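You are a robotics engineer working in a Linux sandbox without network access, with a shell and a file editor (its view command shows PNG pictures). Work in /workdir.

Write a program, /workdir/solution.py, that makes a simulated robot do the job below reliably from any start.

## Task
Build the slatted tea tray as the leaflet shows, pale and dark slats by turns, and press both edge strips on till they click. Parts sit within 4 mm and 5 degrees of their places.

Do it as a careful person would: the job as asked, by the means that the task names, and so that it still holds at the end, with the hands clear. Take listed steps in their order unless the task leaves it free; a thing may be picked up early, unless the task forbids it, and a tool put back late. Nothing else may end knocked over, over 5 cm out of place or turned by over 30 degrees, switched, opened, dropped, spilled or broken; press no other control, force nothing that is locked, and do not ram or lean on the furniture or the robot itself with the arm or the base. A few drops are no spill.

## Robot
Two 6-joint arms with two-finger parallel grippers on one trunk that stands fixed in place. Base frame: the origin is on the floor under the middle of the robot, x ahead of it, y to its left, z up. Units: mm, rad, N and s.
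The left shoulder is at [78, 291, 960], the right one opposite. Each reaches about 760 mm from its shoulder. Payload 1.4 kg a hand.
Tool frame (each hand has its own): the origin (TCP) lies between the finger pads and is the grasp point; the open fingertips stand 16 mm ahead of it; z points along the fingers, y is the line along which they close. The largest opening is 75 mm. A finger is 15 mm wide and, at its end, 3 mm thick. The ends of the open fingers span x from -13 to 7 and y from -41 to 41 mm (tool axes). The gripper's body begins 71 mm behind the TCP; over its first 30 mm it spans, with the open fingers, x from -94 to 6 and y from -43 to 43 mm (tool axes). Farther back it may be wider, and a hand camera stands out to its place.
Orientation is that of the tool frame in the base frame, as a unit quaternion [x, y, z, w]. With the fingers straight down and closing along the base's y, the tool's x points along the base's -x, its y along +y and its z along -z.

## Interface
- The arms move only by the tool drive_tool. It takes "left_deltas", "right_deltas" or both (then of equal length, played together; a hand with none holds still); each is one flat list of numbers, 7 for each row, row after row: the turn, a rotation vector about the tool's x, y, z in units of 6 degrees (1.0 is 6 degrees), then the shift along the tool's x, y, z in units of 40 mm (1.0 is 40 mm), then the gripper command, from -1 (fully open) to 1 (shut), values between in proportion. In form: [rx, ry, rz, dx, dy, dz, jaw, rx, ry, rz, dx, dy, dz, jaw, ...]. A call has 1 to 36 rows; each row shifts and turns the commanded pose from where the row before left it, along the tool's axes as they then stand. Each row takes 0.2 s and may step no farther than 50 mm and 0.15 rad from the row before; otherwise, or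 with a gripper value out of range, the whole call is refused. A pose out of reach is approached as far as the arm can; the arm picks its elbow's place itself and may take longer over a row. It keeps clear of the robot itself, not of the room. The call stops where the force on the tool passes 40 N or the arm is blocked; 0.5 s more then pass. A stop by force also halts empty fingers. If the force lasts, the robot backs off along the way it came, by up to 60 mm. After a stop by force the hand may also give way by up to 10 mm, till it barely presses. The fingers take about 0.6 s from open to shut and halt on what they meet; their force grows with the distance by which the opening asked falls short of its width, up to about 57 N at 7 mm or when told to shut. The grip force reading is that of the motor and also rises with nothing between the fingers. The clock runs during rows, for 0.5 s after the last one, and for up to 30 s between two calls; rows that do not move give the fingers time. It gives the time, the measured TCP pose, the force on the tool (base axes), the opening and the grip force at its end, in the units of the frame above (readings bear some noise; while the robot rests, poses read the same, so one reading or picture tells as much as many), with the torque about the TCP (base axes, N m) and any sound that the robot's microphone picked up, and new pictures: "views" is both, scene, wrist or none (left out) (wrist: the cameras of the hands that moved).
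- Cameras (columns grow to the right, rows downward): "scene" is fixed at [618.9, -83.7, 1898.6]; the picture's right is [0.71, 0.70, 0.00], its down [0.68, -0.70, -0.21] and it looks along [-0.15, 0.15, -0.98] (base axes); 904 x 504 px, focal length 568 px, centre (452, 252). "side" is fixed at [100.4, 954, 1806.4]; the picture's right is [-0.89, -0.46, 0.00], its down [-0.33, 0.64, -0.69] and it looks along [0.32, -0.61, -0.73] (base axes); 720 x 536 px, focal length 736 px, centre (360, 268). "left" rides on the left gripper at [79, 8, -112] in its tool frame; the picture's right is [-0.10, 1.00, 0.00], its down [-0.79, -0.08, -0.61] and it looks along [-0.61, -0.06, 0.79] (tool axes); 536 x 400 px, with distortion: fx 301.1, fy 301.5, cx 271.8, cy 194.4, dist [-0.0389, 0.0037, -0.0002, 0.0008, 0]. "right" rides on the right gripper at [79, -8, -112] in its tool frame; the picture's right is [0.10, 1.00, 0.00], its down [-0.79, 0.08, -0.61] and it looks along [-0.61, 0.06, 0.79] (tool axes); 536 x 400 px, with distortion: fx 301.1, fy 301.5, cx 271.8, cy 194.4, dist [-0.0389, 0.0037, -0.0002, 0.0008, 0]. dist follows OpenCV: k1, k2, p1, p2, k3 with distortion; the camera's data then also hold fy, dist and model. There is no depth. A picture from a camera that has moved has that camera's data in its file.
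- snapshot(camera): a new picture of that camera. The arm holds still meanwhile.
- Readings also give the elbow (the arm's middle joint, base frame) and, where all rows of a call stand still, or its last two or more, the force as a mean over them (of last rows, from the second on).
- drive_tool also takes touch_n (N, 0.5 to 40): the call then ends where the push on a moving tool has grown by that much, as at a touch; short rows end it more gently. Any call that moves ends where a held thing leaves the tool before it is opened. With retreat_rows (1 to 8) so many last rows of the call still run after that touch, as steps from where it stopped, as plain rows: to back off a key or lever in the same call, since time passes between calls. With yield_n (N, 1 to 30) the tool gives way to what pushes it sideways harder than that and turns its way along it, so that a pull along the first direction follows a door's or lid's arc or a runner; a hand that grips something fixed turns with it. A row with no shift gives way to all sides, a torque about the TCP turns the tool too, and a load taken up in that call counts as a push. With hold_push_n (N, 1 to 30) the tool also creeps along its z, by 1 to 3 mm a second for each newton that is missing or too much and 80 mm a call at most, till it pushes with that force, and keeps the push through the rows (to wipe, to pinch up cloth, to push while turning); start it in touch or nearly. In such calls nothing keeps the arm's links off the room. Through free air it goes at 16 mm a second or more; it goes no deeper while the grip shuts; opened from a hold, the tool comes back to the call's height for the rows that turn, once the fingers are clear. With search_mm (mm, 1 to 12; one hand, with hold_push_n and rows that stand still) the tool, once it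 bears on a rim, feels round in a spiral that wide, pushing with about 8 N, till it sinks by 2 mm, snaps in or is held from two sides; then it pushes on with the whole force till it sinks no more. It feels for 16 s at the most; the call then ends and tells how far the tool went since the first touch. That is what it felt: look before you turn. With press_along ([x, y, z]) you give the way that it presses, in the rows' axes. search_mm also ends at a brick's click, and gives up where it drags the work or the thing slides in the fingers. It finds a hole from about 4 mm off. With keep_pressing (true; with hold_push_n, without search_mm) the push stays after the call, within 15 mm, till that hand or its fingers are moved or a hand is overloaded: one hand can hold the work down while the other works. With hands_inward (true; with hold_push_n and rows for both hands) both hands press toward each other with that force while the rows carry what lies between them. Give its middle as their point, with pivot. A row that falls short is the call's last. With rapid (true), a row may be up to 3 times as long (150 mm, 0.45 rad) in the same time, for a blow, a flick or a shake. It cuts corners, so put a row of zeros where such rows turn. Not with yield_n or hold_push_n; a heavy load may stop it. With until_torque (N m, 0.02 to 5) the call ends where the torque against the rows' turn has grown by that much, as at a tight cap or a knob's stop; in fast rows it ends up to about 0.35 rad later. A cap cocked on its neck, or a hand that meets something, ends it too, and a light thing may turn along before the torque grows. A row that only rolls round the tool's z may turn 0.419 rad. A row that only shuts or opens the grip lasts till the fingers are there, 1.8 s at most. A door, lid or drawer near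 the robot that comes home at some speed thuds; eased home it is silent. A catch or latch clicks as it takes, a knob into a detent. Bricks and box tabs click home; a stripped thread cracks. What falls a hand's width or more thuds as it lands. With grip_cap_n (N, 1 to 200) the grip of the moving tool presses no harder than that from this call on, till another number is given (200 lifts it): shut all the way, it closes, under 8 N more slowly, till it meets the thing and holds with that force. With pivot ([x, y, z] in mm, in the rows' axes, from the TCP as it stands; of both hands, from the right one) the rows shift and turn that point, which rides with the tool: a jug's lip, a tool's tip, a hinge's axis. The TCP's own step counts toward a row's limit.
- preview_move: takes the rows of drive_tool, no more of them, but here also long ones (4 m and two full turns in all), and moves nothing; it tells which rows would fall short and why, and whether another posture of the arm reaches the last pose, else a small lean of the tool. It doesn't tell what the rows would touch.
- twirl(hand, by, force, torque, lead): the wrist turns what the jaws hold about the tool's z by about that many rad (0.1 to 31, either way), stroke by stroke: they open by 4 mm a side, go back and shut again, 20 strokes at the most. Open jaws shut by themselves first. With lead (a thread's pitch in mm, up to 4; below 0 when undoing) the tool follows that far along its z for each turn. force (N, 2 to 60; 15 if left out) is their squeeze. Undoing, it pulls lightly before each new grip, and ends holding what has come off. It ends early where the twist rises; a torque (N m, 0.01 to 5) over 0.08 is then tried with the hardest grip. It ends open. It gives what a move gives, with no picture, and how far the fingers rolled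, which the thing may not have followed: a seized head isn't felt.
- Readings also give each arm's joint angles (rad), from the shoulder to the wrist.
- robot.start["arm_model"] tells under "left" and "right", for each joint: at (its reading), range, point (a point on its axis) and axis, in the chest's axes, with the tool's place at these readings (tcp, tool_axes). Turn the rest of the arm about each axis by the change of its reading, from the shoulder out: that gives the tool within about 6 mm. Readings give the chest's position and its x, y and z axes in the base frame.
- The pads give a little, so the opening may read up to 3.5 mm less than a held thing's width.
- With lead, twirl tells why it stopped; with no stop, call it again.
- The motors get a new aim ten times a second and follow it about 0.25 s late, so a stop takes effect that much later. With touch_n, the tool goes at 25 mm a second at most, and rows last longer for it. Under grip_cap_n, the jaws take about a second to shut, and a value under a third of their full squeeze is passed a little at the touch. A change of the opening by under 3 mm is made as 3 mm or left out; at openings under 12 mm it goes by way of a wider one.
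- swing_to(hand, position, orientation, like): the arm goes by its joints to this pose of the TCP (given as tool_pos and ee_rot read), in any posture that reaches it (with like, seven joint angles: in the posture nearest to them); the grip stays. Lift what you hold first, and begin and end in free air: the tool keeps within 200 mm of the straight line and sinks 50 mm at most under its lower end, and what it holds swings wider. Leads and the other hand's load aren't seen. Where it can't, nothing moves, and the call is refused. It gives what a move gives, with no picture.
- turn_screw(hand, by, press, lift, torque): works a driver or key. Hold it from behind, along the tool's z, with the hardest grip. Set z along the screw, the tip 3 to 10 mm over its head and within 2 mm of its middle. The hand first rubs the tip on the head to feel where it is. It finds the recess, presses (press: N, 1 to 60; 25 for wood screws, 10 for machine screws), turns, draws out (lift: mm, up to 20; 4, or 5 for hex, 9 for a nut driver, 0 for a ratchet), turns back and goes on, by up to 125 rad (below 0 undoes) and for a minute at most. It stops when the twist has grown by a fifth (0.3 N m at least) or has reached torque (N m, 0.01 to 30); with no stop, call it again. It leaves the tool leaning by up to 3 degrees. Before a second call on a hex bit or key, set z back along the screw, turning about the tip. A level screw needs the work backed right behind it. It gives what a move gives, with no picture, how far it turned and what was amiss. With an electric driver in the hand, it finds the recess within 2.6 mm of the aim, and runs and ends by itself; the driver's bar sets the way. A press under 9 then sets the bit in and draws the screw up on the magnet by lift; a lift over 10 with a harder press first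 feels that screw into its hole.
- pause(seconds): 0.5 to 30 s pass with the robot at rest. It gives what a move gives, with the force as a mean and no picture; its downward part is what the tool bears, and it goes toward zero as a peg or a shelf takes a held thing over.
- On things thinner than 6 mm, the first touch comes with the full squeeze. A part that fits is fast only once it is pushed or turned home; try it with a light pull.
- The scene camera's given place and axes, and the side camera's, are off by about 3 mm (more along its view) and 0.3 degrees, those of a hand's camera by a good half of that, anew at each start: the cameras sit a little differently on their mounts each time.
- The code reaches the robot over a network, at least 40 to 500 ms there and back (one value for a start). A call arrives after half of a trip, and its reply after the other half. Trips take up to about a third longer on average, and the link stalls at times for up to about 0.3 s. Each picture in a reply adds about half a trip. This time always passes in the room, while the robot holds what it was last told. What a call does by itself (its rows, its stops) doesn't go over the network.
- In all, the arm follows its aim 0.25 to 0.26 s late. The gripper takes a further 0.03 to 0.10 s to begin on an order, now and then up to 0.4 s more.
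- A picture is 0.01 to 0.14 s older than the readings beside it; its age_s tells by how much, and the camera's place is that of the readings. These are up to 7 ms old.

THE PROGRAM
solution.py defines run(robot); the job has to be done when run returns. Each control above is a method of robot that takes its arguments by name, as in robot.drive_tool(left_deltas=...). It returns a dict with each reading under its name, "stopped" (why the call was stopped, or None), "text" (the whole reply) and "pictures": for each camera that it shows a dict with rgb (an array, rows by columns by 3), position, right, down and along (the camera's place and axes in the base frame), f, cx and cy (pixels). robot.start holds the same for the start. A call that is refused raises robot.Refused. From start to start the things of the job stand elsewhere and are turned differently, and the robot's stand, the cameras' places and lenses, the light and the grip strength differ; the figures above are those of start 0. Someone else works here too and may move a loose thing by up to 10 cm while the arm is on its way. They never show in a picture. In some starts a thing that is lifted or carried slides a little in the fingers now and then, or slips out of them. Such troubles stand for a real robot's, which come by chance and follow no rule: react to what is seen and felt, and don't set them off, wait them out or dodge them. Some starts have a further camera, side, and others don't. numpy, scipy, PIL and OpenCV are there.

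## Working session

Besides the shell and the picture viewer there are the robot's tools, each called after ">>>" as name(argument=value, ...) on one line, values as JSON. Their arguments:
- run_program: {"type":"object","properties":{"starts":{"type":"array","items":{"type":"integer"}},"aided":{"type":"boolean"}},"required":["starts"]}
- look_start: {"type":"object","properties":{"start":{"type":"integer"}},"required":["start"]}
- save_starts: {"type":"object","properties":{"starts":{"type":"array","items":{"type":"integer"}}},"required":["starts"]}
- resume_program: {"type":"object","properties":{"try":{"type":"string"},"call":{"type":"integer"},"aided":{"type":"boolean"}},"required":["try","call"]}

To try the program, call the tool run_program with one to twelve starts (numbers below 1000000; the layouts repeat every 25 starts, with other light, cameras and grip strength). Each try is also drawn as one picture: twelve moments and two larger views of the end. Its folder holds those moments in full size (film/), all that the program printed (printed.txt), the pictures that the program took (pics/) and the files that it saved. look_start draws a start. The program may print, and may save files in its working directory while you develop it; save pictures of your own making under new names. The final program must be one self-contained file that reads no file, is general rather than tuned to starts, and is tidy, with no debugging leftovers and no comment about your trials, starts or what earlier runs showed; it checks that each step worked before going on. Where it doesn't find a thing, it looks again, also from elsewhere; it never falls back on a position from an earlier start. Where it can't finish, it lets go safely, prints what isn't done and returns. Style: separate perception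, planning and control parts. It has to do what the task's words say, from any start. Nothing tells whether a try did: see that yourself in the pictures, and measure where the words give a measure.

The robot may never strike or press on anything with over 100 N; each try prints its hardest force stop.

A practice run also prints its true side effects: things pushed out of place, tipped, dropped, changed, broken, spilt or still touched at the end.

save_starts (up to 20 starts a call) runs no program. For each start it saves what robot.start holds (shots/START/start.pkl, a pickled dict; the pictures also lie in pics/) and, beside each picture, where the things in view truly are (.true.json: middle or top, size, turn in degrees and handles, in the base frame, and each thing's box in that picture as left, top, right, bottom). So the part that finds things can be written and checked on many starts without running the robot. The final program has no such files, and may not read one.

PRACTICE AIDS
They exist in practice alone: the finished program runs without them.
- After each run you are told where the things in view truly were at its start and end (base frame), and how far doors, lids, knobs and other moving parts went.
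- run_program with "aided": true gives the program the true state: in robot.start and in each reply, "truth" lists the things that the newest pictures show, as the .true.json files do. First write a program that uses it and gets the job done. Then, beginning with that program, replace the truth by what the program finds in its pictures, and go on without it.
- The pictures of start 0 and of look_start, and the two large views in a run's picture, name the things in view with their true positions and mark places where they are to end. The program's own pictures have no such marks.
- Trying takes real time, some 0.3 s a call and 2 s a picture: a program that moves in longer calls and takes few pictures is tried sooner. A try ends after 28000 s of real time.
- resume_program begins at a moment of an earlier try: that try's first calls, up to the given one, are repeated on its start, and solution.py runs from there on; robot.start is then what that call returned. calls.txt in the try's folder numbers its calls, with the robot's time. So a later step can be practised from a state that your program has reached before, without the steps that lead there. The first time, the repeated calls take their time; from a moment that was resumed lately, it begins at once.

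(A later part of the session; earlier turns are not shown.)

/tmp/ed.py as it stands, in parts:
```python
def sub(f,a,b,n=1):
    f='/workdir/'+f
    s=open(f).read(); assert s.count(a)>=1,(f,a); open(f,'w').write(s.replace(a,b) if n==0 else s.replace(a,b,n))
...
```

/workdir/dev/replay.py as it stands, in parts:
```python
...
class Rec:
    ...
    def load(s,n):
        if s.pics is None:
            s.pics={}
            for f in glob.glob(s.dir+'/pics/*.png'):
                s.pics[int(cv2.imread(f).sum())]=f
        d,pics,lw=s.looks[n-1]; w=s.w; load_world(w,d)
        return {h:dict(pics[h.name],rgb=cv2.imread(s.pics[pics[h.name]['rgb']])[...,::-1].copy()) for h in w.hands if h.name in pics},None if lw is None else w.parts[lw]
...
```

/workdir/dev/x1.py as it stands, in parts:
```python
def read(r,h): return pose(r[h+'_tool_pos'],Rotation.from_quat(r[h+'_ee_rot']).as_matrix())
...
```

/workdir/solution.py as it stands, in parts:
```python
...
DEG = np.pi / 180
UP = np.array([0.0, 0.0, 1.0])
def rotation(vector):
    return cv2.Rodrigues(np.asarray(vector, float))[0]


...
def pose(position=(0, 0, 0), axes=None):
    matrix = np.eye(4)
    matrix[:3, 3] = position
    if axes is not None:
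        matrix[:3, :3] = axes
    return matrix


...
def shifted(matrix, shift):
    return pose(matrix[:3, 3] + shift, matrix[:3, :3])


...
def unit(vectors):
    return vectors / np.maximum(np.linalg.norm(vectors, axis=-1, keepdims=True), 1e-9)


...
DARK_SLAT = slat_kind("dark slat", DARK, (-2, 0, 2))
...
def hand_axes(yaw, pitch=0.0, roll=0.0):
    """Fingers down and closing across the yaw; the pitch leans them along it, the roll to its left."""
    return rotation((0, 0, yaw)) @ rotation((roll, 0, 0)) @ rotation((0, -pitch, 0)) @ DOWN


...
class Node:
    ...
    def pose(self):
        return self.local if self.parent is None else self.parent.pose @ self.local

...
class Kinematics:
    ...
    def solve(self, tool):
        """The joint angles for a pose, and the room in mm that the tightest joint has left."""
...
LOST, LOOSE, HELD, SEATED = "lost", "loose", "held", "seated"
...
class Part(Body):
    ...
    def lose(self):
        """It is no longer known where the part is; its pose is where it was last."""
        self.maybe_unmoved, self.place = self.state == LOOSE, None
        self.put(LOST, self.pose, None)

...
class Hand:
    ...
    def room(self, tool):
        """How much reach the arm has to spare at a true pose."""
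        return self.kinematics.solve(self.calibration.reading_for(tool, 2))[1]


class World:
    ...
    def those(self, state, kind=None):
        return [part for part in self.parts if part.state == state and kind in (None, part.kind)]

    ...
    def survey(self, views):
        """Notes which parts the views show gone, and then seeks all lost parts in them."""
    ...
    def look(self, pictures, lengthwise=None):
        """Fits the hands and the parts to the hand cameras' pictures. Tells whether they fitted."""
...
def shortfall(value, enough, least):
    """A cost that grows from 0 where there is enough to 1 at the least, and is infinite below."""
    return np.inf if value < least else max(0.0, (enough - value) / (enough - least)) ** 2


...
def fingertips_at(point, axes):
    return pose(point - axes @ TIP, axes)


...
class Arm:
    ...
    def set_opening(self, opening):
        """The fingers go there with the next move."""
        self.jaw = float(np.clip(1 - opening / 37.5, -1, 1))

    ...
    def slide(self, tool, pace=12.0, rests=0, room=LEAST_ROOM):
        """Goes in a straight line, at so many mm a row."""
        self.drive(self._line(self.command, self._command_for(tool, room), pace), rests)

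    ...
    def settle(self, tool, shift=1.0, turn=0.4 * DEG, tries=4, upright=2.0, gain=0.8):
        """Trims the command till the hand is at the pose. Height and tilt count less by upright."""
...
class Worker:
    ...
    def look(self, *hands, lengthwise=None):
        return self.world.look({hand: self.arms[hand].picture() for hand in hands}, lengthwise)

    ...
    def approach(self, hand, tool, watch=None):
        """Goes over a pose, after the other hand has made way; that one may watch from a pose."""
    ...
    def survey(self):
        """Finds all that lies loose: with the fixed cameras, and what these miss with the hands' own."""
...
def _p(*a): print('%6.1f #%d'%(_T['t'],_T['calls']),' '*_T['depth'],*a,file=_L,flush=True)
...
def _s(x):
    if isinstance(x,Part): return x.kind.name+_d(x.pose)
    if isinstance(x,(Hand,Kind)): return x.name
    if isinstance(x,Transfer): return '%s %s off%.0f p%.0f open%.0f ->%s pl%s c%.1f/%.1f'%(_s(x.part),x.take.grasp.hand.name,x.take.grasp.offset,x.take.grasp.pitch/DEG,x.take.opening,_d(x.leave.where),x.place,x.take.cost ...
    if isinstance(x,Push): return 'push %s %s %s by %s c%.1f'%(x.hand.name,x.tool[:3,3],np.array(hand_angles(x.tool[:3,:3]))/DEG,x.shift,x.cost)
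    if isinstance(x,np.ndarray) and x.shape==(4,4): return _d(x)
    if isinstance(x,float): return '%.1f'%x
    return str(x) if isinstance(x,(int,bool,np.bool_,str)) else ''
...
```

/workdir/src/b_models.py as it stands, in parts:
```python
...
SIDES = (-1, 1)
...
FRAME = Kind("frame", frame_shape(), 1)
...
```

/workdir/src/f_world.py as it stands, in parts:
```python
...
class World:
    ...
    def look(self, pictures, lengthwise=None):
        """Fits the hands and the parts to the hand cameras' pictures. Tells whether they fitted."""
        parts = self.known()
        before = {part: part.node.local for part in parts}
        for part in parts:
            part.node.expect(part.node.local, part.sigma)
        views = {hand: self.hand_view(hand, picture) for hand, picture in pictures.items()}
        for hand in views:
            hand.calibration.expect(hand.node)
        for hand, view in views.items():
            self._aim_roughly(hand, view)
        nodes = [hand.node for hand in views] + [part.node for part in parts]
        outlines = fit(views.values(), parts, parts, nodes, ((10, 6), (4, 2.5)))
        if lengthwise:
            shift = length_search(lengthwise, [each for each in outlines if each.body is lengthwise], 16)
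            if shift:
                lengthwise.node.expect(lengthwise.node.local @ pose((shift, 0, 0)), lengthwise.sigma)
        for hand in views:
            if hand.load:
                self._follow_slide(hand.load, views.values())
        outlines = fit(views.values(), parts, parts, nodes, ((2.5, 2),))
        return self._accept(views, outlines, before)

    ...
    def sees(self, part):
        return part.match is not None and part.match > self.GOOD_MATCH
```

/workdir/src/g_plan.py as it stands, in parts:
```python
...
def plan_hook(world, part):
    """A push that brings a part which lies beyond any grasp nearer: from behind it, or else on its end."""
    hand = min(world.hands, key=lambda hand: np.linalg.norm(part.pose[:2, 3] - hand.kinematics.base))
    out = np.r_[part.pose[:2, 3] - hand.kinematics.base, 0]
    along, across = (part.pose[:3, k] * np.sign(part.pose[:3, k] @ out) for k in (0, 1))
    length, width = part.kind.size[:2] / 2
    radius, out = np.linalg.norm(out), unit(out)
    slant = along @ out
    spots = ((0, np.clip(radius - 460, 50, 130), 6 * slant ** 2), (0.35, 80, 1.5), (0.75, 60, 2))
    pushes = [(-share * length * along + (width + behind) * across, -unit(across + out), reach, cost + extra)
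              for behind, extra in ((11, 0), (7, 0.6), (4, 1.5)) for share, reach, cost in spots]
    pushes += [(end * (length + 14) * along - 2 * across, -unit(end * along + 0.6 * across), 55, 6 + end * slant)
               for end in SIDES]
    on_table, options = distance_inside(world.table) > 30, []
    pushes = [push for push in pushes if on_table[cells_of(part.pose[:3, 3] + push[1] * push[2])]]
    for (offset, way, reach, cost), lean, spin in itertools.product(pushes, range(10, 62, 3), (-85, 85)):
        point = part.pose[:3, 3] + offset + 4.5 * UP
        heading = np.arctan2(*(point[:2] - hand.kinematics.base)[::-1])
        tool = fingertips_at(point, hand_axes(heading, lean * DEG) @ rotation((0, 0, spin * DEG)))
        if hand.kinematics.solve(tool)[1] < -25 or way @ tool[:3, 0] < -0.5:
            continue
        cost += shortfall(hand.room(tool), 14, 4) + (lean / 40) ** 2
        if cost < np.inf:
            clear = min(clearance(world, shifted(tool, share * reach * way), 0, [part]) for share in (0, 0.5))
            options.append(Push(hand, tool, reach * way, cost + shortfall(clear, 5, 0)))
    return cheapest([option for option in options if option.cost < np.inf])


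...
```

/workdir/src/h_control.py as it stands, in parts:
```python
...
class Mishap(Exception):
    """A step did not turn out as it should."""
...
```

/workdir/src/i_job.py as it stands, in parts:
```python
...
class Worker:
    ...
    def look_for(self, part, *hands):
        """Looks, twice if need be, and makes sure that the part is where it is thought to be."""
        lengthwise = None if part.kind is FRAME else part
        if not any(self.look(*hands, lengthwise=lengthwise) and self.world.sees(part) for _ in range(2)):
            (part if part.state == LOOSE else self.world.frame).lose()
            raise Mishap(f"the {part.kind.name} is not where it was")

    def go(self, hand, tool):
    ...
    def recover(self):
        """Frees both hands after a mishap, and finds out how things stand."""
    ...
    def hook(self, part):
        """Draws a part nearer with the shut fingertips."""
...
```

```bash
cd /workdir && cat dev/mkres.py; grep -n "def length_search" -A28 src/c_fit.py; grep -n "def fingertips_at" -B1 -A8 src/*.py; grep -n "def hand_axes" -A8 src/*.py; grep -n "def clearance" -A22 src/g_plan.py; sed -n 466,474p runs/037_start72/trace.txt | cut -c1-160; sed -n 484,490p runs/037_start72/calls.txt | cut -c1-160
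```

```text
# mkres.py run look|end extra.py : builds a solution that resumes with the recorded state
import sys,glob,pickle,base64,zlib,subprocess
d=glob.glob('/workdir/runs/%s*'%sys.argv[1])[0]
start,looks,end=pickle.load(open(d+'/looks.pkl','rb'))
st=end if sys.argv[2]=='end' else looks[int(sys.argv[2])-1][0]
start=dict(start); start['pictures']={k:dict(p,rgb=None) for k,p in start['pictures'].items()}
blob=base64.b64encode(zlib.compress(pickle.dumps((start,st)))).decode()
open('/tmp/res_head.py','w').write('''
import base64,zlib
def resumed(robot):
    start,st=pickle.loads(zlib.decompress(base64.b64decode("%s")))
    now=robot.start; robot=_Robot(robot); robot.start=start
    job=Job(robot); load_world(job.world,st)
    now=robot.pause(seconds=0.5)
    for h,a in job.worker.arms.items():
        h.note(h.reading_in(now)); a.command=h.reading; h.opening=now[h.name+'_opening']; a.set_opening(0 if h.load else h.opening)
    return job
def run(robot):
    job=resumed(robot)
    try: go(job)
    except Exception as e: _p(traceback.format_exc()); print('EXC',repr(e))
    pickle.dump((job.worker.robot.start,_T['looks'],dump_world(job.world)),open('looks.pkl','wb'))
'''%blob)
subprocess.run(['/workdir/dev/b','/tmp/res_head.py']+sys.argv[3:])
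306:def length_search(body, outlines, reach):
307-    """The shift of a body along its length that lays its ends and marks best on the pictures' edges."""
308-    start, shifts, scores = body.node.local, np.arange(-reach, reach + 0.1, 0.5), []
309-    crosswise = [outline.crosswise() for outline in outlines]
310-    for shift in shifts:
311-        body.node.local = start @ pose((shift, 0, 0))
312-        scores.append(sum((np.clip(outline.response(0)[1][rows, 0], -0.2, 0.7)
313-                           * np.minimum(outline.geometry()[3][rows] / 6, 1)).sum()
314-                          for outline, rows in zip(outlines, crosswise)))
315-    body.node.local = start
316-    scores = np.array(scores)
317-    return shifts[scores.argmax()] if scores.max() > 1.3 * scores[np.abs(shifts) <= 1].max() + 0.6 else 0.0
src/g_plan.py-352-
src/g_plan.py:353:def fingertips_at(point, axes):
src/g_plan.py-354-    return pose(point - axes @ TIP, axes)
src/g_plan.py-355-
src/g_plan.py-356-
src/g_plan.py-357-@dataclass
src/g_plan.py-358-class Push:
src/g_plan.py-359-    """The shut fingertips go down at one pose and then along the table by a shift."""
src/g_plan.py-360-
src/g_plan.py-361-    hand: Hand
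src/b_models.py:149:def hand_axes(yaw, pitch=0.0, roll=0.0):
src/b_models.py-150-    """Fingers down and closing across the yaw; the pitch leans them along it, the roll to its left."""
src/b_models.py-151-    return rotation((0, 0, yaw)) @ rotation((roll, 0, 0)) @ rotation((0, -pitch, 0)) @ DOWN
src/b_models.py-152-
src/b_models.py-153-
src/b_models.py-154-def hand_angles(axes):
src/b_models.py-155-    yaw, roll, back = Rotation.from_matrix(axes @ DOWN).as_euler("ZXY")
src/b_models.py-156-    return yaw, -back, roll
14:def clearance(world, tool, opening, ignore=()):
15-    """The least distance from a hand, coming straight down to a pose, to the things round it."""
16-    points = transform(tool, hand_points(opening))
17-    if world.foreign[cells_of(points)].any():
18-        return -FAR
19-    least = transform(tool, BODY_POINTS)[:, 2].min() - TABLE_Z
20-    points = np.vstack([points + rise * UP for rise in (4, 25, 50)])
21-    points = points[points[:, 2] < CLEAR_Z]
22-    for part in world.known():
23-        if part not in ignore and part.state != HELD and len(points):
24-            local = transform(inverse(part.pose), points)
25-            local = local[part.shape.bounds.depth(local) < 10]
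26-            least = min(least, part.shape.depth(local).min()) if len(local) else least
27-    return least
28-
29-
30-def shortfall(value, enough, least):
31-    """A cost that grows from 0 where there is enough to 1 at the least, and is infinite below."""
32-    return np.inf if value < least else max(0.0, (enough - value) / (enough - least)) ** 2
33-
34-
35-@dataclass(frozen=True)
36-class Grasp:
 723.4 #478     . r [424.5  45.9 809.5] e [4.5 1.4 2.8] [ 0.2 -0.3 -0.2] F [ 2.3  2.3 -0.1] o22.9 [-1.3  0.3  2.9 -1.3  0.1  4.8]
 724.8 #479    . r [424.7  45.8 805.8] e [2.4 1.3 9.2] [ 0.2  0.  -0. ] F [-2.2 -3.   1.4] o22.9 [-1.1  0.  -0.4 -1.1  0.1  0.7]
 724.8 #481   LOOK 89 ok r[ 0.1  0.3 -0.4][-0.  -0.1 -0. ] l[ 0.1  0.1 -0.1][-0.  0. -0.] grip[-0.   0.  -0.1][-0.1  0.2  0. ] off[-0.8 -0.2 -0.4 -0.9  0.3  0.6
 727.2 #482   . r [424.9  45.7 806.3] e [2.6 1.2 4.5] [ 0.1  0.  -0.1] F [-7.2 -5.8  1.3] o22.9 [-0.9 -0.   0.2 -0.9  0.1  0.9]
 728.4 #483   . r [424.6  45.3 803.9] e [2.  0.9 1.9] [0.1 0.  0.1] F [ 0.6  1.6 -0.1] o32.0 
 729.8 #484   . r [421.9  43.  837.3] e [ 1.  -0.6 -3.3] [-0.1  0.7 -0.1] F [ 0.2  0.8 -0.8] o32.0 
 729.8 #486   LOOK 90 ok r[-0.  -0.3  0.3][-0.  0.  0.] l[ 0.2 -0.1  0. ][-0. -0. -0.] seat[-0.7 -0.2 -0.3 -0.7  0.6 -0.5] M90 fr91
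 729.8 #486  hook dark slat(792.2 -280.2 740.0|83.1)
 729.8 #486   push right [ 766.7 -361.7  753. ] [-85.6   7.9  57.7] by [-22.4  50.2  -0. ] c8.0
484 729.8 s drive_tool
485 729.9 s snapshot
486 730.0 s snapshot
487 736.8 s drive_tool
488 736.9 s snapshot
489 739.7 s drive_tool
490 739.8 s snapshot
```

```bash
cd /workdir && cat > /tmp/go_top.py <<'EOF'
def go(job):
    w,world=job.worker,job.world
    w.calibrated=True
    part=world.those(LOOSE,DARK_SLAT)[0]
    hand=world.hands[1]; arm=w.arms[hand]
    for trial,depth in enumerate((10,22)):
        out=unit(np.r_[part.pose[:2,3]-hand.kinematics.base,0])
        along,across=(part.pose[:3,k]*np.sign(part.pose[:3,k]@out) for k in (0,1))
        best=None
        for lean,spin in itertools.product(range(10,62,3),(-85,85)):
            point=part.pose[:3,3]-45*along+2*across+13*UP
            heading=np.arctan2(*(point[:2]-hand.kinematics.base)[::-1])
            tool=fingertips_at(point,hand_axes(heading,lean*DEG)@rotation((0,0,spin*DEG)))
            if hand.kinematics.solve(tool)[1]<-25: continue
            c=shortfall(hand.room(tool),14,4)+(lean/40)**2
            if c<np.inf and (best is None or c<best[0]): best=(c,lean,spin,tool)
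        _p('TOP',best[:3],best[3][:3,3])
        planned=part.pose; T=best[3]
        def tool(rise): return shifted(T,(part.pose-planned)[:3,3]+rise*UP)
        arm.set_opening(0)
        w.approach(hand,tool(0))
        for rise in (30,12):
            w.look(hand,lengthwise=part)
            arm.slide(tool(rise),pace=8,rests=2)
        arm.settle(tool(12),2.0,1.5*DEG)
        arm.trim[2]=-3.5
        arm.slide(tool(-depth-8),pace=5,rests=1)
        job.worker.robot.snapshot(camera='right')
        for k in (20,40,60):
            arm.slide(shifted(tool(-depth-8),-k*unit(across+out)),pace=6)
            job.worker.robot.snapshot(camera='right')
        part.lose()
        arm.slide(shifted(hand.pose,25*UP))
        w.survey()
        _p('NOW',_s(part))
EOF
python3 dev/mkres.py 037_start72 91 /tmp/go_top.py; grep -n "^DARK_SLAT\|^PALE_SLAT\|^TIP" solution.py
```

```text
2493 lines
266:PALE_SLAT = slat_kind("pale slat", PALE, (-3, -1, 1, 3))
267:DARK_SLAT = slat_kind("dark slat", DARK, (-2, 0, 2))
278:TIP = np.array([0.0, 0.0, 16.0])
```

>>> resume_program(try="037_start72", call=487)

```text
start 72: the program ran to its end; ended at 799 s after 37 calls; force stops 0; side effects: none; picture: runs/038_start72/film.png
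truly, at the start (base frame, mm): tea tray frame middle [572.0, 61.0, 775.0], turned -90.0 degrees; drip pan middle [462.0, 394.0, 751.0], turned 5.0 degrees; notched bearer middle [521.0, 287.0, 750.0], turned -1.0 degrees; notched bearer middle [529.0, 242.0, 750.0], turned 2.0 degrees; pale slat middle [333.0, -220.0, 746.0], turned -97.0 degrees; dark slat middle [554.0, -219.0, 746.0], turned -88.0 degrees; pale slat middle [397.0, -255.0, 746.0], turned -84.0 degrees; dark slat middle [645.0, -155.0, 746.0], turned 140.0 degrees; pale slat middle [454.0, -230.0, 746.0], turned -93.0 degrees; dark slat middle [795.0, -273.0, 746.0], turned 83.0 degrees; pale slat middle [500.0, -255.0, 746.0], turned 87.0 degrees; edge strip middle [337.0, 33.0, 746.0], turned -94.0 degrees; edge strip middle [421.0, 17.0, 746.0], turned -101.0 degrees
truly, at the end (base frame, mm): tea tray frame middle [432.0, 52.0, 775.0], turned -89.0 degrees; drip pan middle [433.0, 51.0, 763.0], turned -89.0 degrees; notched bearer middle [472.0, 53.0, 786.0], turned -89.0 degrees; notched bearer middle [392.0, 50.0, 786.0], turned -89.0 degrees; pale slat middle [431.0, 14.0, 794.0], turned -179.0 degrees; dark slat middle [432.0, -23.0, 794.0], turned 1.0 degrees; pale slat middle [433.0, -60.0, 794.0], turned 1.0 degrees; dark slat middle [431.0, 52.0, 794.0], turned -179.0 degrees; pale slat middle [430.0, 88.0, 794.0], turned -178.0 degrees; dark slat middle [792.0, -273.0, 746.0], turned 81.0 degrees; pale slat middle [429.0, 162.0, 794.0], turned 1.0 degrees; edge strip middle [491.0, 423.0, 746.0], turned 0.0 degrees; edge strip middle [513.0, 353.0, 746.0], turned 0.0 degrees; short upright middle [457.0, 530.0, 790.0], turned -90.0 degrees; short upright middle [457.0, 590.0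, 790.0], turned -90.0 degrees; short upright middle [457.0, 650.0, 790.0], turned -90.0 degrees
```

```bash
cd /workdir && cut -c1-170 runs/038_start72/trace.txt; ls runs/038_start72/pics | grep right.png | tr '\n' ' '
```

```text
 738.0 #1  TOP (np.float64(2.274991319951435), 58, 85) [ 775.2 -324.6  761.5]
 739.4 #2  . r [ 774.4 -332.6  836.4] e [-0.6 -4.8 -1.4] [ 0.1 -0.1 -0.7] F [ 9.9 -1.4 -1.6] o0.0 
 739.4 #3  LOOK 1 ok r[ 0.4 -1.4 -0.5][ 0.2  0.1 -0. ] M100 
 742.0 #4  . r [ 773.6 -329.4  789. ] e [-1.8 -4.7 -2.6] [ 0.   0.6 -0.7] F [-4.4  0.1  1.2] o0.0 
 742.0 #5  LOOK 2 ok r[-0.2  0.2  0.4][0.3 0.  0.1] M99 
 744.0 #6  . r [ 775.2 -329.4  775.5] e [-0.1 -5.1  2. ] [-0.   0.1 -0.8] F [-0.8 -0.5  1. ] o0.0 
 744.8 #7  . r [ 774.5 -327.9  770.9] e [-0.9 -7.  -0.9] [ 0.1  0.2 -1.1] F [-16.4   1.2   4.2] o0.0 
 745.6 #8  . r [ 775.1 -323.7  771.9] e [-0.9 -5.4 -1.9] [ 0.1  0.2 -1.1] F [-4.1  0.3  1.2] o0.0 
 748.0 #9  . r [ 784.  -323.8  761.2] e [ 7.8 -5.6 21.3] [-0.1 -3.1 -0.9] F [-5.1  0.   3. ] o0.0  room6/7 q [-6.1 90.   0.  32.5 -3.7 85.8 86.3]
 749.7 #11  . r [ 767.5 -322.3  761.5] e [11.3 -5.5 22. ] [-0.1 -4.3 -1. ] F [ 6.8 -0.8 -1. ] o0.0 
 751.5 #13  . r [ 744.1 -319.8  750.6] e [ 7.9 -4.  10.8] [ 0.2 -2.7 -1. ] F [ 5.5 -0.7 -0.5] o0.0 
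 753.3 #15  . r [ 724.  -317.2  751.2] e [ 7.9 -1.7 11.3] [ 0.2 -2.7 -0.8] F [10.9 -1.2 -4.1] o0.0 
 754.9 #17  . r [ 723.2 -316.4  765.6] e [-1.5 -4.5 -6.9] [ 0.1  0.6 -0.8] F [ 4.  -1.1 -2.7] o0.0 
 754.9 #17  survey
 760.2 #18   . l [178.  519.6 989.1] e [ 0.8 -1.5 -1. ] [-0.5  0.  -0.6] F [ 0.4 -0.7  2. ] o74.6 
 767.5 #19   . r [ 179.5 -516.8  987.4] e [ 1.   3.  -2.5] [ 0.3 -0.  -0.6] F [ 1.4 -0.8  1. ] o0.0 
 767.5 #20   SURVEY frame(429.1 45.8 740.3|91.0) seated edge strip(509.5 347.8 739.9|-0.4) edge strip(488.1 417.6 740.0|0.4) seated seated seated seated seated seated sea
 767.5 #20  NOW dark slat(790.7 -279.8 740.0|81.3)
 767.5 #20  TOP (np.float64(2.115879432417632), 58, 85) [ 772.3 -324.1  761.5]
 775.9 #21  . r [ 770.5 -332.   836.7] e [-1.7 -4.5 -1.3] [ 0.1  0.3 -0.5] F [ 9.9 -1.8 -1.7] o0.0 
 775.9 #22  LOOK 3 ok r[-0.1  0.  -0.2][0.1 0.  0. ] M100 
 778.5 #23  . r [ 772.2 -329.4  791.2] e [-0.4 -5.5 -0.3] [-0.   0.3 -0.8] F [-8.1  0.8  1.5] o0.0 
 778.5 #24  LOOK 4 ok r[0.  0.3 0.3][0.3 0.  0.1] M99 
 780.5 #25  . r [ 772.7 -328.7  773.9] e [ 0.4 -4.7  0.4] [-0.   0.1 -0.9] F [-6.  0.  2.] o0.0 
 781.3 #26  . r [ 772.5 -325.5  772.8] e [ 0.4 -5.2 -0.7] [ 0.   0.1 -1.2] F [ 7.7 -0.8 -2.2] o0.0 
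 784.1 #27  . r [ 785.2 -326.2  760. ] e [13.1 -6.3 32.5] [-0.1 -4.8 -1. ] F [-3.4  0.5  4.7] o0.0 
 785.8 #29  . r [ 769.6 -324.4  760.7] e [17.2 -6.7 33.2] [-0.2 -6.1 -0.9] F [10.4 -0.8 -1.7] o0.0 
 787.5 #31  . r [ 745.7 -321.8  749.6] e [13.4 -4.4 21.8] [ 0.1 -4.5 -0.9] F [ 6.3 -0.5 -0.5] o0.0 
 789.3 #33  . r [ 725.8 -320.   749.6] e [13.4 -4.4 21.8] [ 0.  -4.6 -0.9] F [6.1 0.  0.1] o0.0 
 791.2 #35  . r [ 724.8 -319.2  764.1] e [-0.7 -2.2 -6.9] [ 0.2  0.4 -0.5] F [ 8.1 -0.5 -4.3] o0.0 
 791.2 #35  survey
 798.5 #36   . r [ 177.8 -517.9  987.5] e [ 0.2  2.4 -2.5] [ 0.1 -0.1 -0.5] F [ 2.1 -1.6  0.5] o0.0 
 798.5 #37   SURVEY frame(429.1 45.8 740.3|91.0) seated edge strip(509.5 347.8 739.9|-0.4) edge strip(488.1 417.6 740.0|0.4) seated seated seated seated seated seated sea
 798.5 #37  NOW dark slat(790.0 -279.5 740.0|80.5)
540_right.png 542_right.png 547_right.png 549_right.png 551_right.png 553_right.png 559_right.png 561_right.png 565_right.png 567_right.png 569_right.png 571_right.png 
```

```bash
cd /workdir && cat dev/replay.py; sed -n 150,305p src/c_fit.py
```

```text
# replay.py run [look numbers...]: re-fits recorded looks with the present code; overlays in /tmp/rp/
import sys,glob,pickle,os
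os.environ['OFFLINE']='1'
src=''.join(open(f).read() for f in sorted(glob.glob('/workdir/src/[a-z]_*.py')))+open('/workdir/dev/state.py').read()+open('/workdir/dev/trace.py').read()
exec(compile(src,'sol','exec'))
class Rec:
    def __init__(s,run):
        s.dir=glob.glob('/workdir/runs/%s*'%run)[0]
        s.start,s.looks,s.end=pickle.load(open(s.dir+'/looks.pkl','rb')); s.pics=None
        s.worker=Worker(type('R',(),{'start':s.start})); s.w=s.worker.world
    def load(s,n):
        if s.pics is None:
            s.pics={}
            for f in glob.glob(s.dir+'/pics/*.png'):
                s.pics[int(cv2.imread(f).sum())]=f
        d,pics,lw=s.looks[n-1]; w=s.w; load_world(w,d)
        return {h:dict(pics[h.name],rgb=cv2.imread(s.pics[pics[h.name]['rgb']])[...,::-1].copy()) for h in w.hands if h.name in pics},None if lw is None else w.parts[lw]
if __name__=='__main__':
    r=Rec(sys.argv[1]); os.makedirs('/tmp/rp',exist_ok=True); os.chdir('/tmp/rp')
    for n in map(int,sys.argv[2:]) if sys.argv[2:] else range(1,len(r.looks)+1):
        _T['n']=n-1; r.w.look(*r.load(n))
    def points(self):
        """The points in the base frame. Edges that rest on the table show a little above it."""
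        return transform(self.body.pose, self.body.shape.points[self.rows]) + self.resting[self.rows] * SINK

    def geometry(self):
        """The points in the base frame, their pixels, the edges' normals and spacing in pixels."""
        shape, place, points = self.body.shape, self.body.pose, self.points()
        pixels = self.view.project(points)
        along = (self.view.project(points + 0.1 * shape.tangents[self.rows] @ place[:3, :3].T) - pixels) * 10
        return points, pixels, unit(along[:, ::-1] * (1, -1)), np.linalg.norm(along, axis=1)

    def response(self, reach):
        """How much the picture looks like the expected step, each half pixel along the normals.

        Shadows may turn a step in brightness round, so between unlike hues it is the hue that tells.
        """
        _, pixels, normals, spacing = self.geometry()
        offsets = np.arange(-reach - 1.5, reach + 1.51, 0.5)
        line = pixels[:, None] + offsets[:, None] * normals[:, None]
        along = (normals[:, ::-1] * (1, -1) * np.minimum(spacing / 3, 2.0)[:, None])[:, None]
        profile = sum(self.view.colours(line + k * along) for k in (-1, 0, 1)) / 3
        steps, hues = profile[:, 5:-1] - profile[:, 1:-5], hue(profile)
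        size, hue_size = (np.linalg.norm(step, axis=1)[:, None] for step in (self.contrast, self.hue_step))
        agreement = np.einsum("nkc,nc->nk", hues[:, 6:] - hues[:, :-6], self.hue_step) / np.maximum(hue_size, 0.1) ** 2
        by_hue = hue_size > self.CLEAR_HUE_STEP
        steepness = np.where(by_hue, np.linalg.norm(steps, axis=2), np.einsum("nkc,nc->nk", steps, unit(self.contrast)))
        strength = steepness * np.where(by_hue, np.clip(2.5 * agreement - 0.25, -1, 1), 1)
        size = np.where(by_hue, np.minimum(size, 60), size)
        return offsets[3:-3], strength / size, size[:, 0], steepness

    def measure(self, reach):
        """Seeks each point's edge within so many pixels."""
        _, pixels, self.normals, spacing = self.geometry()
        offsets, response, size, steepness = self.response(reach)
        middle = response[:, 1:-1]
        peaks = (middle >= response[:, :-2]) & (middle > response[:, 2:])
        peaks &= (middle > 0.1) & (middle * size[:, None] > 5)
        score = np.where(peaks, np.minimum(middle, 0.45) * np.exp(-(offsets[1:-1] / reach) ** 2), 0)
        rows, best = np.arange(len(self)), score.argmax(axis=1) + 1
        before, peak, after = (steepness[rows, best + k] for k in (-1, 0, 1))
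        fine = np.clip(0.25 * (after - before) / np.maximum(2 * peak - before - after, 1e-6), -0.6, 0.6)
        self.found = pixels + (offsets[best] + fine)[:, None] * self.normals
        clearness = (score.max(axis=1) > 0) * np.clip(response[rows, best] * size / 30, 0, 1)
        self.weights = clearness * np.minimum(spacing / 6, 1) * (1 - 0.8 * self.resting[self.rows, 2])

    def misses(self):
        """How far, in pixels, each point lies from the edge found for it."""
        return ((self.geometry()[1] - self.found) * self.normals).sum(1)

    def crosswise(self):
        """Which of the points lie on edges that tell the body's place along its length."""
        return np.abs(unit(self.body.shape.tangents[self.rows])[:, 0]) < 0.8

    def support(self):
        """How many points lie on an edge in the picture, and of how many. Faint edges count less."""
        found = (self.weights > 0) & (np.abs(self.misses()) < 1.2)
        worth = np.where(np.linalg.norm(self.hue_step, axis=1) > 0.1, 1.0, np.where(found, 0.3, 0.12))
        return np.array([worth @ found, worth.sum()])

    def jacobians(self):
        """For each uncertain node, how the misses change with a step of it."""
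        points = self.points()
        pixels = self.view.project(points)
        slope = np.stack([((self.view.project(points + 0.05 * axis) - pixels) * self.normals).sum(1) * 20
                          for axis in np.eye(3)], axis=1)
        of_body, of_view = self.body.node.chain(), self.view.node.chain()
        for node in of_body + of_view:
            if node.information is not None and (node in of_body) != (node in of_view):
                place = node.pose
                local = slope @ place[:3, :3] * (1 if node in of_body else -1)
                yield node, np.c_[local, np.cross(transform(inverse(place), points), local)]


PIXEL_NOISE = 0.8


def adjust(outlines, nodes, tolerance):
    """One robust Gauss-Newton step on the nodes. Returns the posterior information matrix."""
    where = {node: slice(6 * k, 6 * k + 6) for k, node in enumerate(nodes)}
    information, gradient = np.zeros((6 * len(nodes),) * 2), np.zeros(6 * len(nodes))
    for node, block in where.items():
        information[block, block] += node.information
        gradient[block] += node.information @ step_between(node.mean, node.local)
    for outline in outlines:
        misses = outline.misses()
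        weights = outline.weights / (1 + (misses / tolerance) ** 2) ** 2 / PIXEL_NOISE ** 2
        blocks = [(where[node], jacobian) for node, jacobian in outline.jacobians() if node in where]
        for block, jacobian in blocks:
            gradient[block] += jacobian.T @ (weights * misses)
            for other, second in blocks:
                information[block, other] += jacobian.T @ (weights[:, None] * second)
    step = -np.linalg.solve(information, gradient)
    for node, block in where.items():
        node.local = node.local @ step_pose(step[block])
    return information


def outlines_of(views, targets, bodies):
    every = (Outline(view, body, bodies) for view in views for body in targets)
    return [outline for outline in every if len(outline)]


def support_of(outlines):
    return sum((outline.support() for outline in outlines), np.zeros(2))


def fit(views, targets, bodies, nodes, reaches=((8, 5), (3, 2))):
    """Moves the nodes till the targets' edges lie on those in the pictures. Returns the outlines."""
    for stage in reaches:
        outlines = outlines_of(views, targets, bodies)
        for reach in stage:
            for outline in outlines:
                outline.measure(reach)
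            for share in (0.8, 0.5):
                information = adjust(outlines, nodes, share * reach)
    covariance = np.linalg.inv(information)
    for k, node in enumerate(nodes):
        node.covariance = covariance[6 * k:6 * k + 6, 6 * k:6 * k + 6]
    return outlines


def camera_pose(picture):
    u, _, v = np.linalg.svd(np.c_[picture["right"], picture["down"], picture["along"]])
    return pose(picture["position"], u @ v)


def hand_bodies(node, opening, own_camera):
    bodies = [Body(PALM, node)] + [Body(FINGERS[side], Node(pose((0, side * opening / 2, 0)), parent=node))
                                   for side in SIDES]
    return bodies if own_camera else bodies + [Body(CAMERA_MOUNT, node)]


def slide_search(view, outlines, reach, turns=(0.0,)):
    """The turn of the camera that lays the outlines best on the picture's edges."""
    blurred = cv2.GaussianBlur(view.image, (0, 0), 2.0)
    slopes = np.dstack([cv2.Sobel(blurred, -1, 1, 0), cv2.Sobel(blurred, -1, 0, 1)]) / 8
    points, _, normals, spacing = (np.concatenate(x) for x in zip(*(o.geometry() for o in outlines)))
    contrast = np.vstack([o.contrast for o in outlines])
    pick = np.flatnonzero(np.diff(np.floor(np.cumsum(spacing) / max(spacing.sum() / 400, 6)), prepend=0))
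    size = np.linalg.norm(contrast[pick], axis=1)
    pattern = (normals[pick, :, None] * (contrast[pick] / size[:, None] ** 2)[:, None]).reshape(-1, 6)
    seen = transform(inverse(view.node.pose), points[pick])
    angles = np.arange(-reach, reach + 1e-9, 2.5 / view.focal[0])
    best = (-np.inf, None)
    for turn, tilt in itertools.product(turns, angles):
        vectors = np.c_[np.full(len(angles), tilt), angles, np.full(len(angles), turn)]
        turned = np.einsum("nj,kji->kni", seen, Rotation.from_rotvec(vectors).as_matrix())
        pixels = view.project(transform(view.node.pose, turned))
        column, row = np.clip(np.rint(pixels), 0, np.array(slopes.shape[1::-1]) - 1).astype(int).transpose(2, 0, 1)
        response = np.clip((slopes[row, column] * pattern).sum(-1) * 6, -0.3, 0.7) * view.contains(pixels)
        scores = response @ np.minimum(size / 120, 1)
        if scores.max() > best[0]:
            best = (scores.max(), vectors[scores.argmax()])
    return pose(axes=rotation(best[1]))
```

```bash
cd /workdir && cat > /tmp/wide.py <<'EOF'
import sys
exec(open('/workdir/dev/replay.py').read().split("if __name__")[0])
_p=lambda *a:None
overlay=lambda *a:np.zeros((4,4,3),np.uint8)
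os.chdir('/tmp/rp')
_ls=length_search
class Stop(Exception): pass
res=[]
def length_search(body,outlines,reach):
    res.append((_ls(body,outlines,16),_ls(body,outlines,48)))
    raise Stop
for run in sys.argv[1:]:
    r=Rec(run); n_all=0
    for n,(d,pics,lw) in enumerate(r.looks,1):
        if lw is None or d['parts'][lw][0]!=LOOSE: continue
        try: r.w.look(*r.load(n))
        except Stop: pass
        except KeyError: continue
        n_all+=1
        if res[-1][0]!=res[-1][1] or abs(res[-1][0])>6: print(run,n,r.w.parts[lw].kind.name,res[-1],flush=True)
    print(run,'looks',n_all,flush=True)
EOF
mkdir -p /tmp/rp; export OMP_NUM_THREADS=1; (python3 /tmp/wide.py $(ls runs | grep "^035_\|^033_") > /tmp/w1.txt 2>&1 &  python3 /tmp/wide.py $(ls runs | grep "^037_\|^032_") > /tmp/w2.txt 2>&1; wait); cat /tmp/w1.txt /tmp/w2.txt
```

```text
033_start26 looks 39
033_start28 looks 39
033_start29 looks 46
033_start30 looks 44
033_start31 looks 42
033_start39 looks 42
033_start43 looks 41
033_start48 looks 31
035_start33 looks 38
035_start34 looks 42
035_start35 looks 34
035_start36 looks 37
035_start37 looks 42
035_start49 looks 40
035_start64 looks 41
035_start73 looks 38
032_start38 looks 36
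032_start39 looks 12
032_start40 looks 35
032_start41 looks 40
032_start43 looks 0
032_start44 looks 43
032_start46 looks 39
032_start48 looks 38
037_start42 looks 39
037_start45 looks 51
037_start50 looks 35
037_start52 looks 51
037_start57 looks 44
037_start67 looks 43
037_start70 looks 51
037_start72 95 dark slat (0.0, np.float64(22.5))
037_start72 96 dark slat (0.0, np.float64(22.0))
037_start72 97 dark slat (0.0, np.float64(22.0))
037_start72 98 dark slat (0.0, np.float64(22.0))
037_start72 99 dark slat (0.0, np.float64(22.5))
037_start72 100 dark slat (0.0, np.float64(22.5))
037_start72 101 dark slat (0.0, np.float64(22.0))
037_start72 102 dark slat (0.0, np.float64(22.0))
037_start72 103 dark slat (0.0, np.float64(22.0))
037_start72 104 dark slat (0.0, np.float64(22.0))
037_start72 105 dark slat (0.0, np.float64(22.5))
037_start72 106 dark slat (0.0, np.float64(22.5))
037_start72 107 dark slat (0.0, np.float64(22.5))
037_start72 108 dark slat (0.0, np.float64(22.5))
037_start72 looks 54
```

```bash
cd /workdir && python3 - <<'EOF'
import sys; sys.path.insert(0,'/workdir/dev')
from ed import *
sub('src/f_world.py','''            shift = length_search(lengthwise, [each for each in outlines if each.body is lengthwise], 16)
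''','''            reach = 48 if lengthwise.state == LOOSE else 16
            shift = length_search(lengthwise, [each for each in outlines if each.body is lengthwise], reach)
''')
sub('src/i_job.py','''        lengthwise = None if part.kind is FRAME else part
        if not any(self.look(*hands, lengthwise=lengthwise) and self.world.sees(part) for _ in range(2)):
            (part if part.state == LOOSE else self.world.frame).lose()
            raise Mishap(f"the {part.kind.name} is not where it was")
''','''        lengthwise, expected = None if part.kind is FRAME else part, part.pose
        seen = any(self.look(*hands, lengthwise=lengthwise) and self.world.sees(part) for _ in range(2))
        if not seen:
            (part if part.state == LOOSE else self.world.frame).lose()
        if not seen or np.linalg.norm((part.pose - expected)[:3, 3]) > 16:
            raise Mishap(f"the {part.kind.name} is not where it was")
''')
sub('src/g_plan.py','''    pushes += [(end * (length + 14) * along - 2 * across, -unit(end * along + 0.6 * across), 55, 6 + end * slant)
               for end in SIDES]
''','''    pushes += [(end * (length + 14) * along + aside * across, -unit(end * along + 0.4 * across), 50,
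                7 - aside / 4 + end * slant) for end in SIDES for aside in (8, 5, 2, -2)]
''')
EOF
cat > /tmp/go_hook.py <<'EOF'
def go(job):
    w,world=job.worker,job.world
    w.calibrated=True
    for _ in range(4):
        part=world.those(LOOSE,DARK_SLAT)[0]
        if part.pose[0,3]<760: break
        try: w.hook(part)
        except Mishap as m: _p('M',m); w.recover()
        _p('NOW',_s(part))
EOF
python3 dev/mkres.py 037_start72 91 /tmp/go_hook.py; grep -n "def pose(self)" -A4 src/c_fit.py
```

```text
2470 lines
21:    def pose(self):
22-        return self.local if self.parent is None else self.parent.pose @ self.local
23-
24-    def chain(self):
25-        return [self] + (self.parent.chain() if self.parent else [])
--
35:    def pose(self):
36-        return self.node.pose
37-
38-
39-class View:
```

>>> resume_program(try="037_start72", call=487)

```text
start 72: the program ran to its end; ended at 840 s after 47 calls; force stops 0; side effects: none; picture: runs/039_start72/film.png
truly, at the start (base frame, mm): tea tray frame middle [572.0, 61.0, 775.0], turned -90.0 degrees; drip pan middle [462.0, 394.0, 751.0], turned 5.0 degrees; notched bearer middle [521.0, 287.0, 750.0], turned -1.0 degrees; notched bearer middle [529.0, 242.0, 750.0], turned 2.0 degrees; pale slat middle [333.0, -220.0, 746.0], turned -97.0 degrees; dark slat middle [554.0, -219.0, 746.0], turned -88.0 degrees; pale slat middle [397.0, -255.0, 746.0], turned -84.0 degrees; dark slat middle [645.0, -155.0, 746.0], turned 140.0 degrees; pale slat middle [454.0, -230.0, 746.0], turned -93.0 degrees; dark slat middle [795.0, -273.0, 746.0], turned 83.0 degrees; pale slat middle [500.0, -255.0, 746.0], turned 87.0 degrees; edge strip middle [337.0, 33.0, 746.0], turned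 -94.0 degrees; edge strip middle [421.0, 17.0, 746.0], turned -101.0 degrees
truly, at the end (base frame, mm): tea tray frame middle [432.0, 52.0, 775.0], turned -89.0 degrees; drip pan middle [433.0, 51.0, 763.0], turned -89.0 degrees; notched bearer middle [472.0, 53.0, 786.0], turned -89.0 degrees; notched bearer middle [392.0, 50.0, 786.0], turned -89.0 degrees; pale slat middle [431.0, 14.0, 794.0], turned -179.0 degrees; dark slat middle [432.0, -23.0, 794.0], turned 1.0 degrees; pale slat middle [433.0, -60.0, 794.0], turned 1.0 degrees; dark slat middle [431.0, 52.0, 794.0], turned -179.0 degrees; pale slat middle [430.0, 88.0, 794.0], turned -178.0 degrees; dark slat middle [796.0, -226.0, 746.0], turned 80.0 degrees; pale slat middle [429.0, 162.0, 794.0], turned 1.0 degrees; edge strip middle [491.0, 423.0, 746.0], turned 0.0 degrees; edge strip middle [513.0, 353.0, 746.0], turned 0.0 degrees; short upright middle [457.0, 530.0, 790.0], turned -90.0 degrees; short upright middle [457.0, 590.0, 790.0], turned -90.0 degrees; short upright middle [457.0, 650.0, 790.0], turned -90.0 degrees
```

```bash
cd /workdir && cut -c1-170 runs/039_start72/trace.txt
```

```text
 737.9 #1  hook dark slat(792.2 -280.2 740.0|83.1)
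 737.9 #1   push right [ 776.2 -362.8  752.3] [-84.8   8.9  60.6] by [-12.9  48.3  -0. ] c7.3
 739.5 #2   . r [ 775.6 -363.3  837.1] e [-0.7 -0.6 -0.4] [-0.1  0.3 -0.2] F [-11.3   2.6   3.2] o0.0 
 739.5 #3   LOOK 1 ok r[ 0.3 -0.7 -0.3][ 0.1  0.1 -0. ] M100 
 742.4 #4   . r [ 775.2 -364.   788.1] e [-1.1 -1.5  0.8] [-0.   0.1 -0.5] F [ 6.5 -0.9 -0.9] o0.0 
 742.4 #5   LOOK 2 ok r[-0.2 -1.   0.8][ 0.4 -0.   0. ] M99 
 744.2 #6   . r [ 774.5 -364.5  766.9] e [-1.9 -1.8 -3.4] [ 0.2  0.6 -0.2] F [-6.7  1.   2.4] o0.0 
 745.0 #7   . r [ 775.1 -364.5  768. ] e [-2.6 -2.  -4.8] [ 0.2  1.  -0.5] F [-3.2 -0.2  0.5] o0.0 
 745.8 #8   . r [ 777.1 -364.3  771.6] e [-1.6 -1.9 -3.1] [ 0.1  0.4 -0.7] F [11.  -1.9 -3.5] o0.0 
 748.2 #9   . r [ 780.7 -364.9  749.2] e [ 1.8 -3.6  8.4] [ 0.1 -0.9 -0.7] F [-3.2  0.   2. ] o0.0 
 750.8 #10   . r [ 772.2 -337.5  748.8] e [  6.3 -21.7   8.4] [-0.6 -2.2 -3.1] F [-2.5 -1.   0.7] o0.0 
 752.4 #11   . r [ 773.5 -340.8  757.9] e [ -2.8  -1.2 -12.3] [ 0.1  1.1 -0.6] F [ 2.3 -1.  -2.2] o0.0 
 752.4 #11   survey
 757.8 #12    . l [178.3 521.2 989.2] e [ 1.1  0.1 -1. ] [-0.4 -0.2 -0.4] F [-0.7  0.3  0.3] o74.6 
 765.0 #13    . r [ 178.5 -518.3  987.6] e [ 0.9  2.  -2.4] [ 0.3 -0.  -0.8] F [ 1.1 -1.4 -0.8] o0.0 
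 765.0 #14    SURVEY frame(429.1 45.8 740.3|91.0) seated edge strip(509.5 347.8 739.9|-0.4) edge strip(488.1 417.6 740.0|0.4) seated seated seated seated seated seated se
 765.0 #14  NOW dark slat(793.7 -268.6 740.0|81.2)
 765.0 #14  hook dark slat(793.7 -268.6 740.0|81.2)
 765.0 #14   push right [ 774.9 -351.3  752.3] [-83.9   8.9  60.6] by [-11.2  48.7   0. ] c7.1
 773.4 #15   . r [ 772.9 -359.9  836.1] e [-1.6 -5.3 -1.3] [ 0.1  0.3 -0.4] F [-5.4  0.3  0.8] o0.0 
 773.4 #16   LOOK 3 ok r[-0.6  0.4 -0.4][-0. -0. -0.] M99 
 776.2 #17   . r [ 774.6 -355.8  785.9] e [-0.7 -5.4 -1.3] [ 0.   0.7 -0.6] F [-4.3 -0.3  1.6] o0.0 
 776.2 #18   LOOK 4 ok r[-0.1 -0.3  0.5][0.3 0.  0.1] M100 
 778.2 #19   . r [ 774.3 -355.4  768. ] e [-0.9 -5.  -2.2] [ 0.1  0.5 -0.7] F [-4.8  0.6  1.8] o0.0 
 779.0 #20   . r [ 775.7 -352.1  770.4] e [-0.1 -5.5 -1.5] [ 0.1  0.4 -0.9] F [ 2.2 -1.1  0.2] o0.0 
 781.4 #21   . r [ 778.1 -352.6  749.2] e [ 2.1 -7.2  8.4] [ 0.1 -0.5 -0.9] F [-14.6   3.    7.2] o0.0 
 784.0 #22   . r [ 771.7 -321.3  750. ] e [  7.  -22.6   9.7] [-0.7 -2.4 -3.1] F [14.7 -2.1 -6.5] o0.0 
 785.6 #23   . r [ 771.6 -322.5  760.9] e [ -2.2  -2.2 -10.6] [-0.   0.6 -0.8] F [ 5.3  0.3 -1.6] o0.0 
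 785.6 #23   survey
 793.1 #24    . r [ 177.7 -517.9  987.9] e [ 0.4  2.5 -2.1] [ 0.3  0.  -0.5] F [ 0.9 -1.5  1.8] o0.0 
 793.1 #25    SURVEY frame(429.1 45.8 740.3|91.0) seated edge strip(509.5 347.8 739.9|-0.4) edge strip(488.1 417.6 740.0|0.4) seated seated seated seated seated seated se
 793.1 #25  NOW dark slat(790.6 -273.7 740.0|80.8)
 793.1 #25  hook dark slat(790.6 -273.7 740.0|80.8)
 793.1 #25   push right [ 784.1 -327.2  752.3] [-81.9   8.9  60.6] by [-59.9   3.8   0. ] c6.6
 801.7 #26   . r [ 784.2 -335.6  836.6] e [ 0.3 -5.  -0.7] [-0.   0.3 -0.4] F [-5.9  0.   1.4] o0.0 
 801.7 #27   LOOK 5 ok r[ 0.1  0.7 -0.4][-0.  0.  0.] M100 
 801.7 #27   MISHAP the dark slat is not where it was
 801.7 #27  M the dark slat is not where it was
 801.7 #27  recover
 802.8 #28   . l [178.6 521.2 988.3] e [ 0.5 -0.1 -0.8] [-0.4  0.3 -0.1] F [-1.7 -2.5 -1.3] o74.6 
 803.6 #29   . l [178.8 521.8 987.8] e [ 0.4  0.5 -0.4] [-0.3  0.2 -0. ] F [-2.7 -1.9 -1.6] o74.6 
 804.6 #30   . r [ 784.6 -337.7  835.1] e [ 0.1 -4.7 -2.2] [-0.1  0.3 -0.7] F [-17.9   2.2   2.6] o0.0 
 805.4 #31   . r [ 786.  -337.9  837.7] e [ 1.3 -0.7  0.5] [ 0.1 -0.1 -0. ] F [ 8.8 -0.8 -2. ] o0.0 
 805.4 #31   survey
 811.8 #32    . r [ 178.  -519.1  987.8] e [ 0.5  1.8 -1.9] [ 0.1  0.1 -0.6] F [ 0.9 -1.7  0.4] o0.0 
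 811.8 #33    SURVEY frame(429.1 45.8 740.3|91.0) seated edge strip(509.5 347.8 739.9|-0.4) edge strip(488.1 417.6 740.0|0.4) seated seated seated seated seated seated se
 811.8 #33  NOW dark slat(794.9 -250.9 740.0|81.1)
 811.8 #33  hook dark slat(794.9 -250.9 740.0|81.1)
 811.8 #33   push right [ 775.9 -334.   752.3] [-82.5   8.9  60.6] by [-11.2  48.7   0. ] c7.1
 819.1 #34   . r [ 775.4 -342.9  836.7] e [-0.3 -5.4 -0.5] [-0.   0.1 -0.8] F [-2.8  0.5  1.5] o0.0 
 819.1 #37   LOOK 6 ok r[ 0.   0.5 -0.3][-0.  0. -0.] M99 
 822.3 #38   . r [ 775.2 -339.6  785.9] e [-0.7 -5.5 -1.4] [ 0.1  0.5 -0.6] F [-5.2  0.5  1.3] o0.0 
 822.3 #39   LOOK 7 ok r[ 0.1 -0.4  0.7][0.3 0.  0. ] M100 
 824.3 #40   . r [ 776.3 -338.8  771.9] e [ 0.5 -4.7  1.6] [-0.1 -0.  -0.6] F [-1.9  0.4  1.5] o0.0 
 825.3 #41   . r [ 775.8 -336.5  768.2] e [ 0.4 -6.1 -0.8] [-0.1  0.2 -0.8] F [ 9.4 -1.9 -2.6] o0.0 
 826.1 #42   . r [ 775.2 -334.2  766.7] e [-0.4 -5.7 -4.3] [-0.1  0.4 -1. ] F [ 3.6 -0.5 -1.6] o0.0 
 828.3 #43   . r [ 778.9 -334.4  750. ] e [ 3.5 -6.   9.7] [-0.1 -0.7 -0.9] F [-3.3 -0.3  2.3] o0.0 
 830.9 #44   . r [ 772.4 -302.3  749.1] e [  7.9 -22.8   8.7] [-0.6 -2.2 -3.3] F [-4.9 -1.9  2.7] o0.0 
 832.5 #45   . r [ 771.3 -303.4  755.5] e [ -2.2  -4.1 -15. ] [-0.   1.  -0.9] F [ 1.9  0.8 -1.9] o0.0 
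 832.5 #45   survey
 839.9 #46    . r [ 178.5 -519.1  987.2] e [ 1.1  1.4 -3.1] [ 0.  -0.1 -0.7] F [ 1.6 -1.4  0.7] o0.0 
 839.9 #47    SURVEY frame(429.1 45.8 740.3|91.0) seated edge strip(509.5 347.8 739.9|-0.4) edge strip(488.1 417.6 740.0|0.4) seated seated seated seated seated seated se
 839.9 #47  NOW dark slat(789.7 -252.9 740.0|80.2)
```

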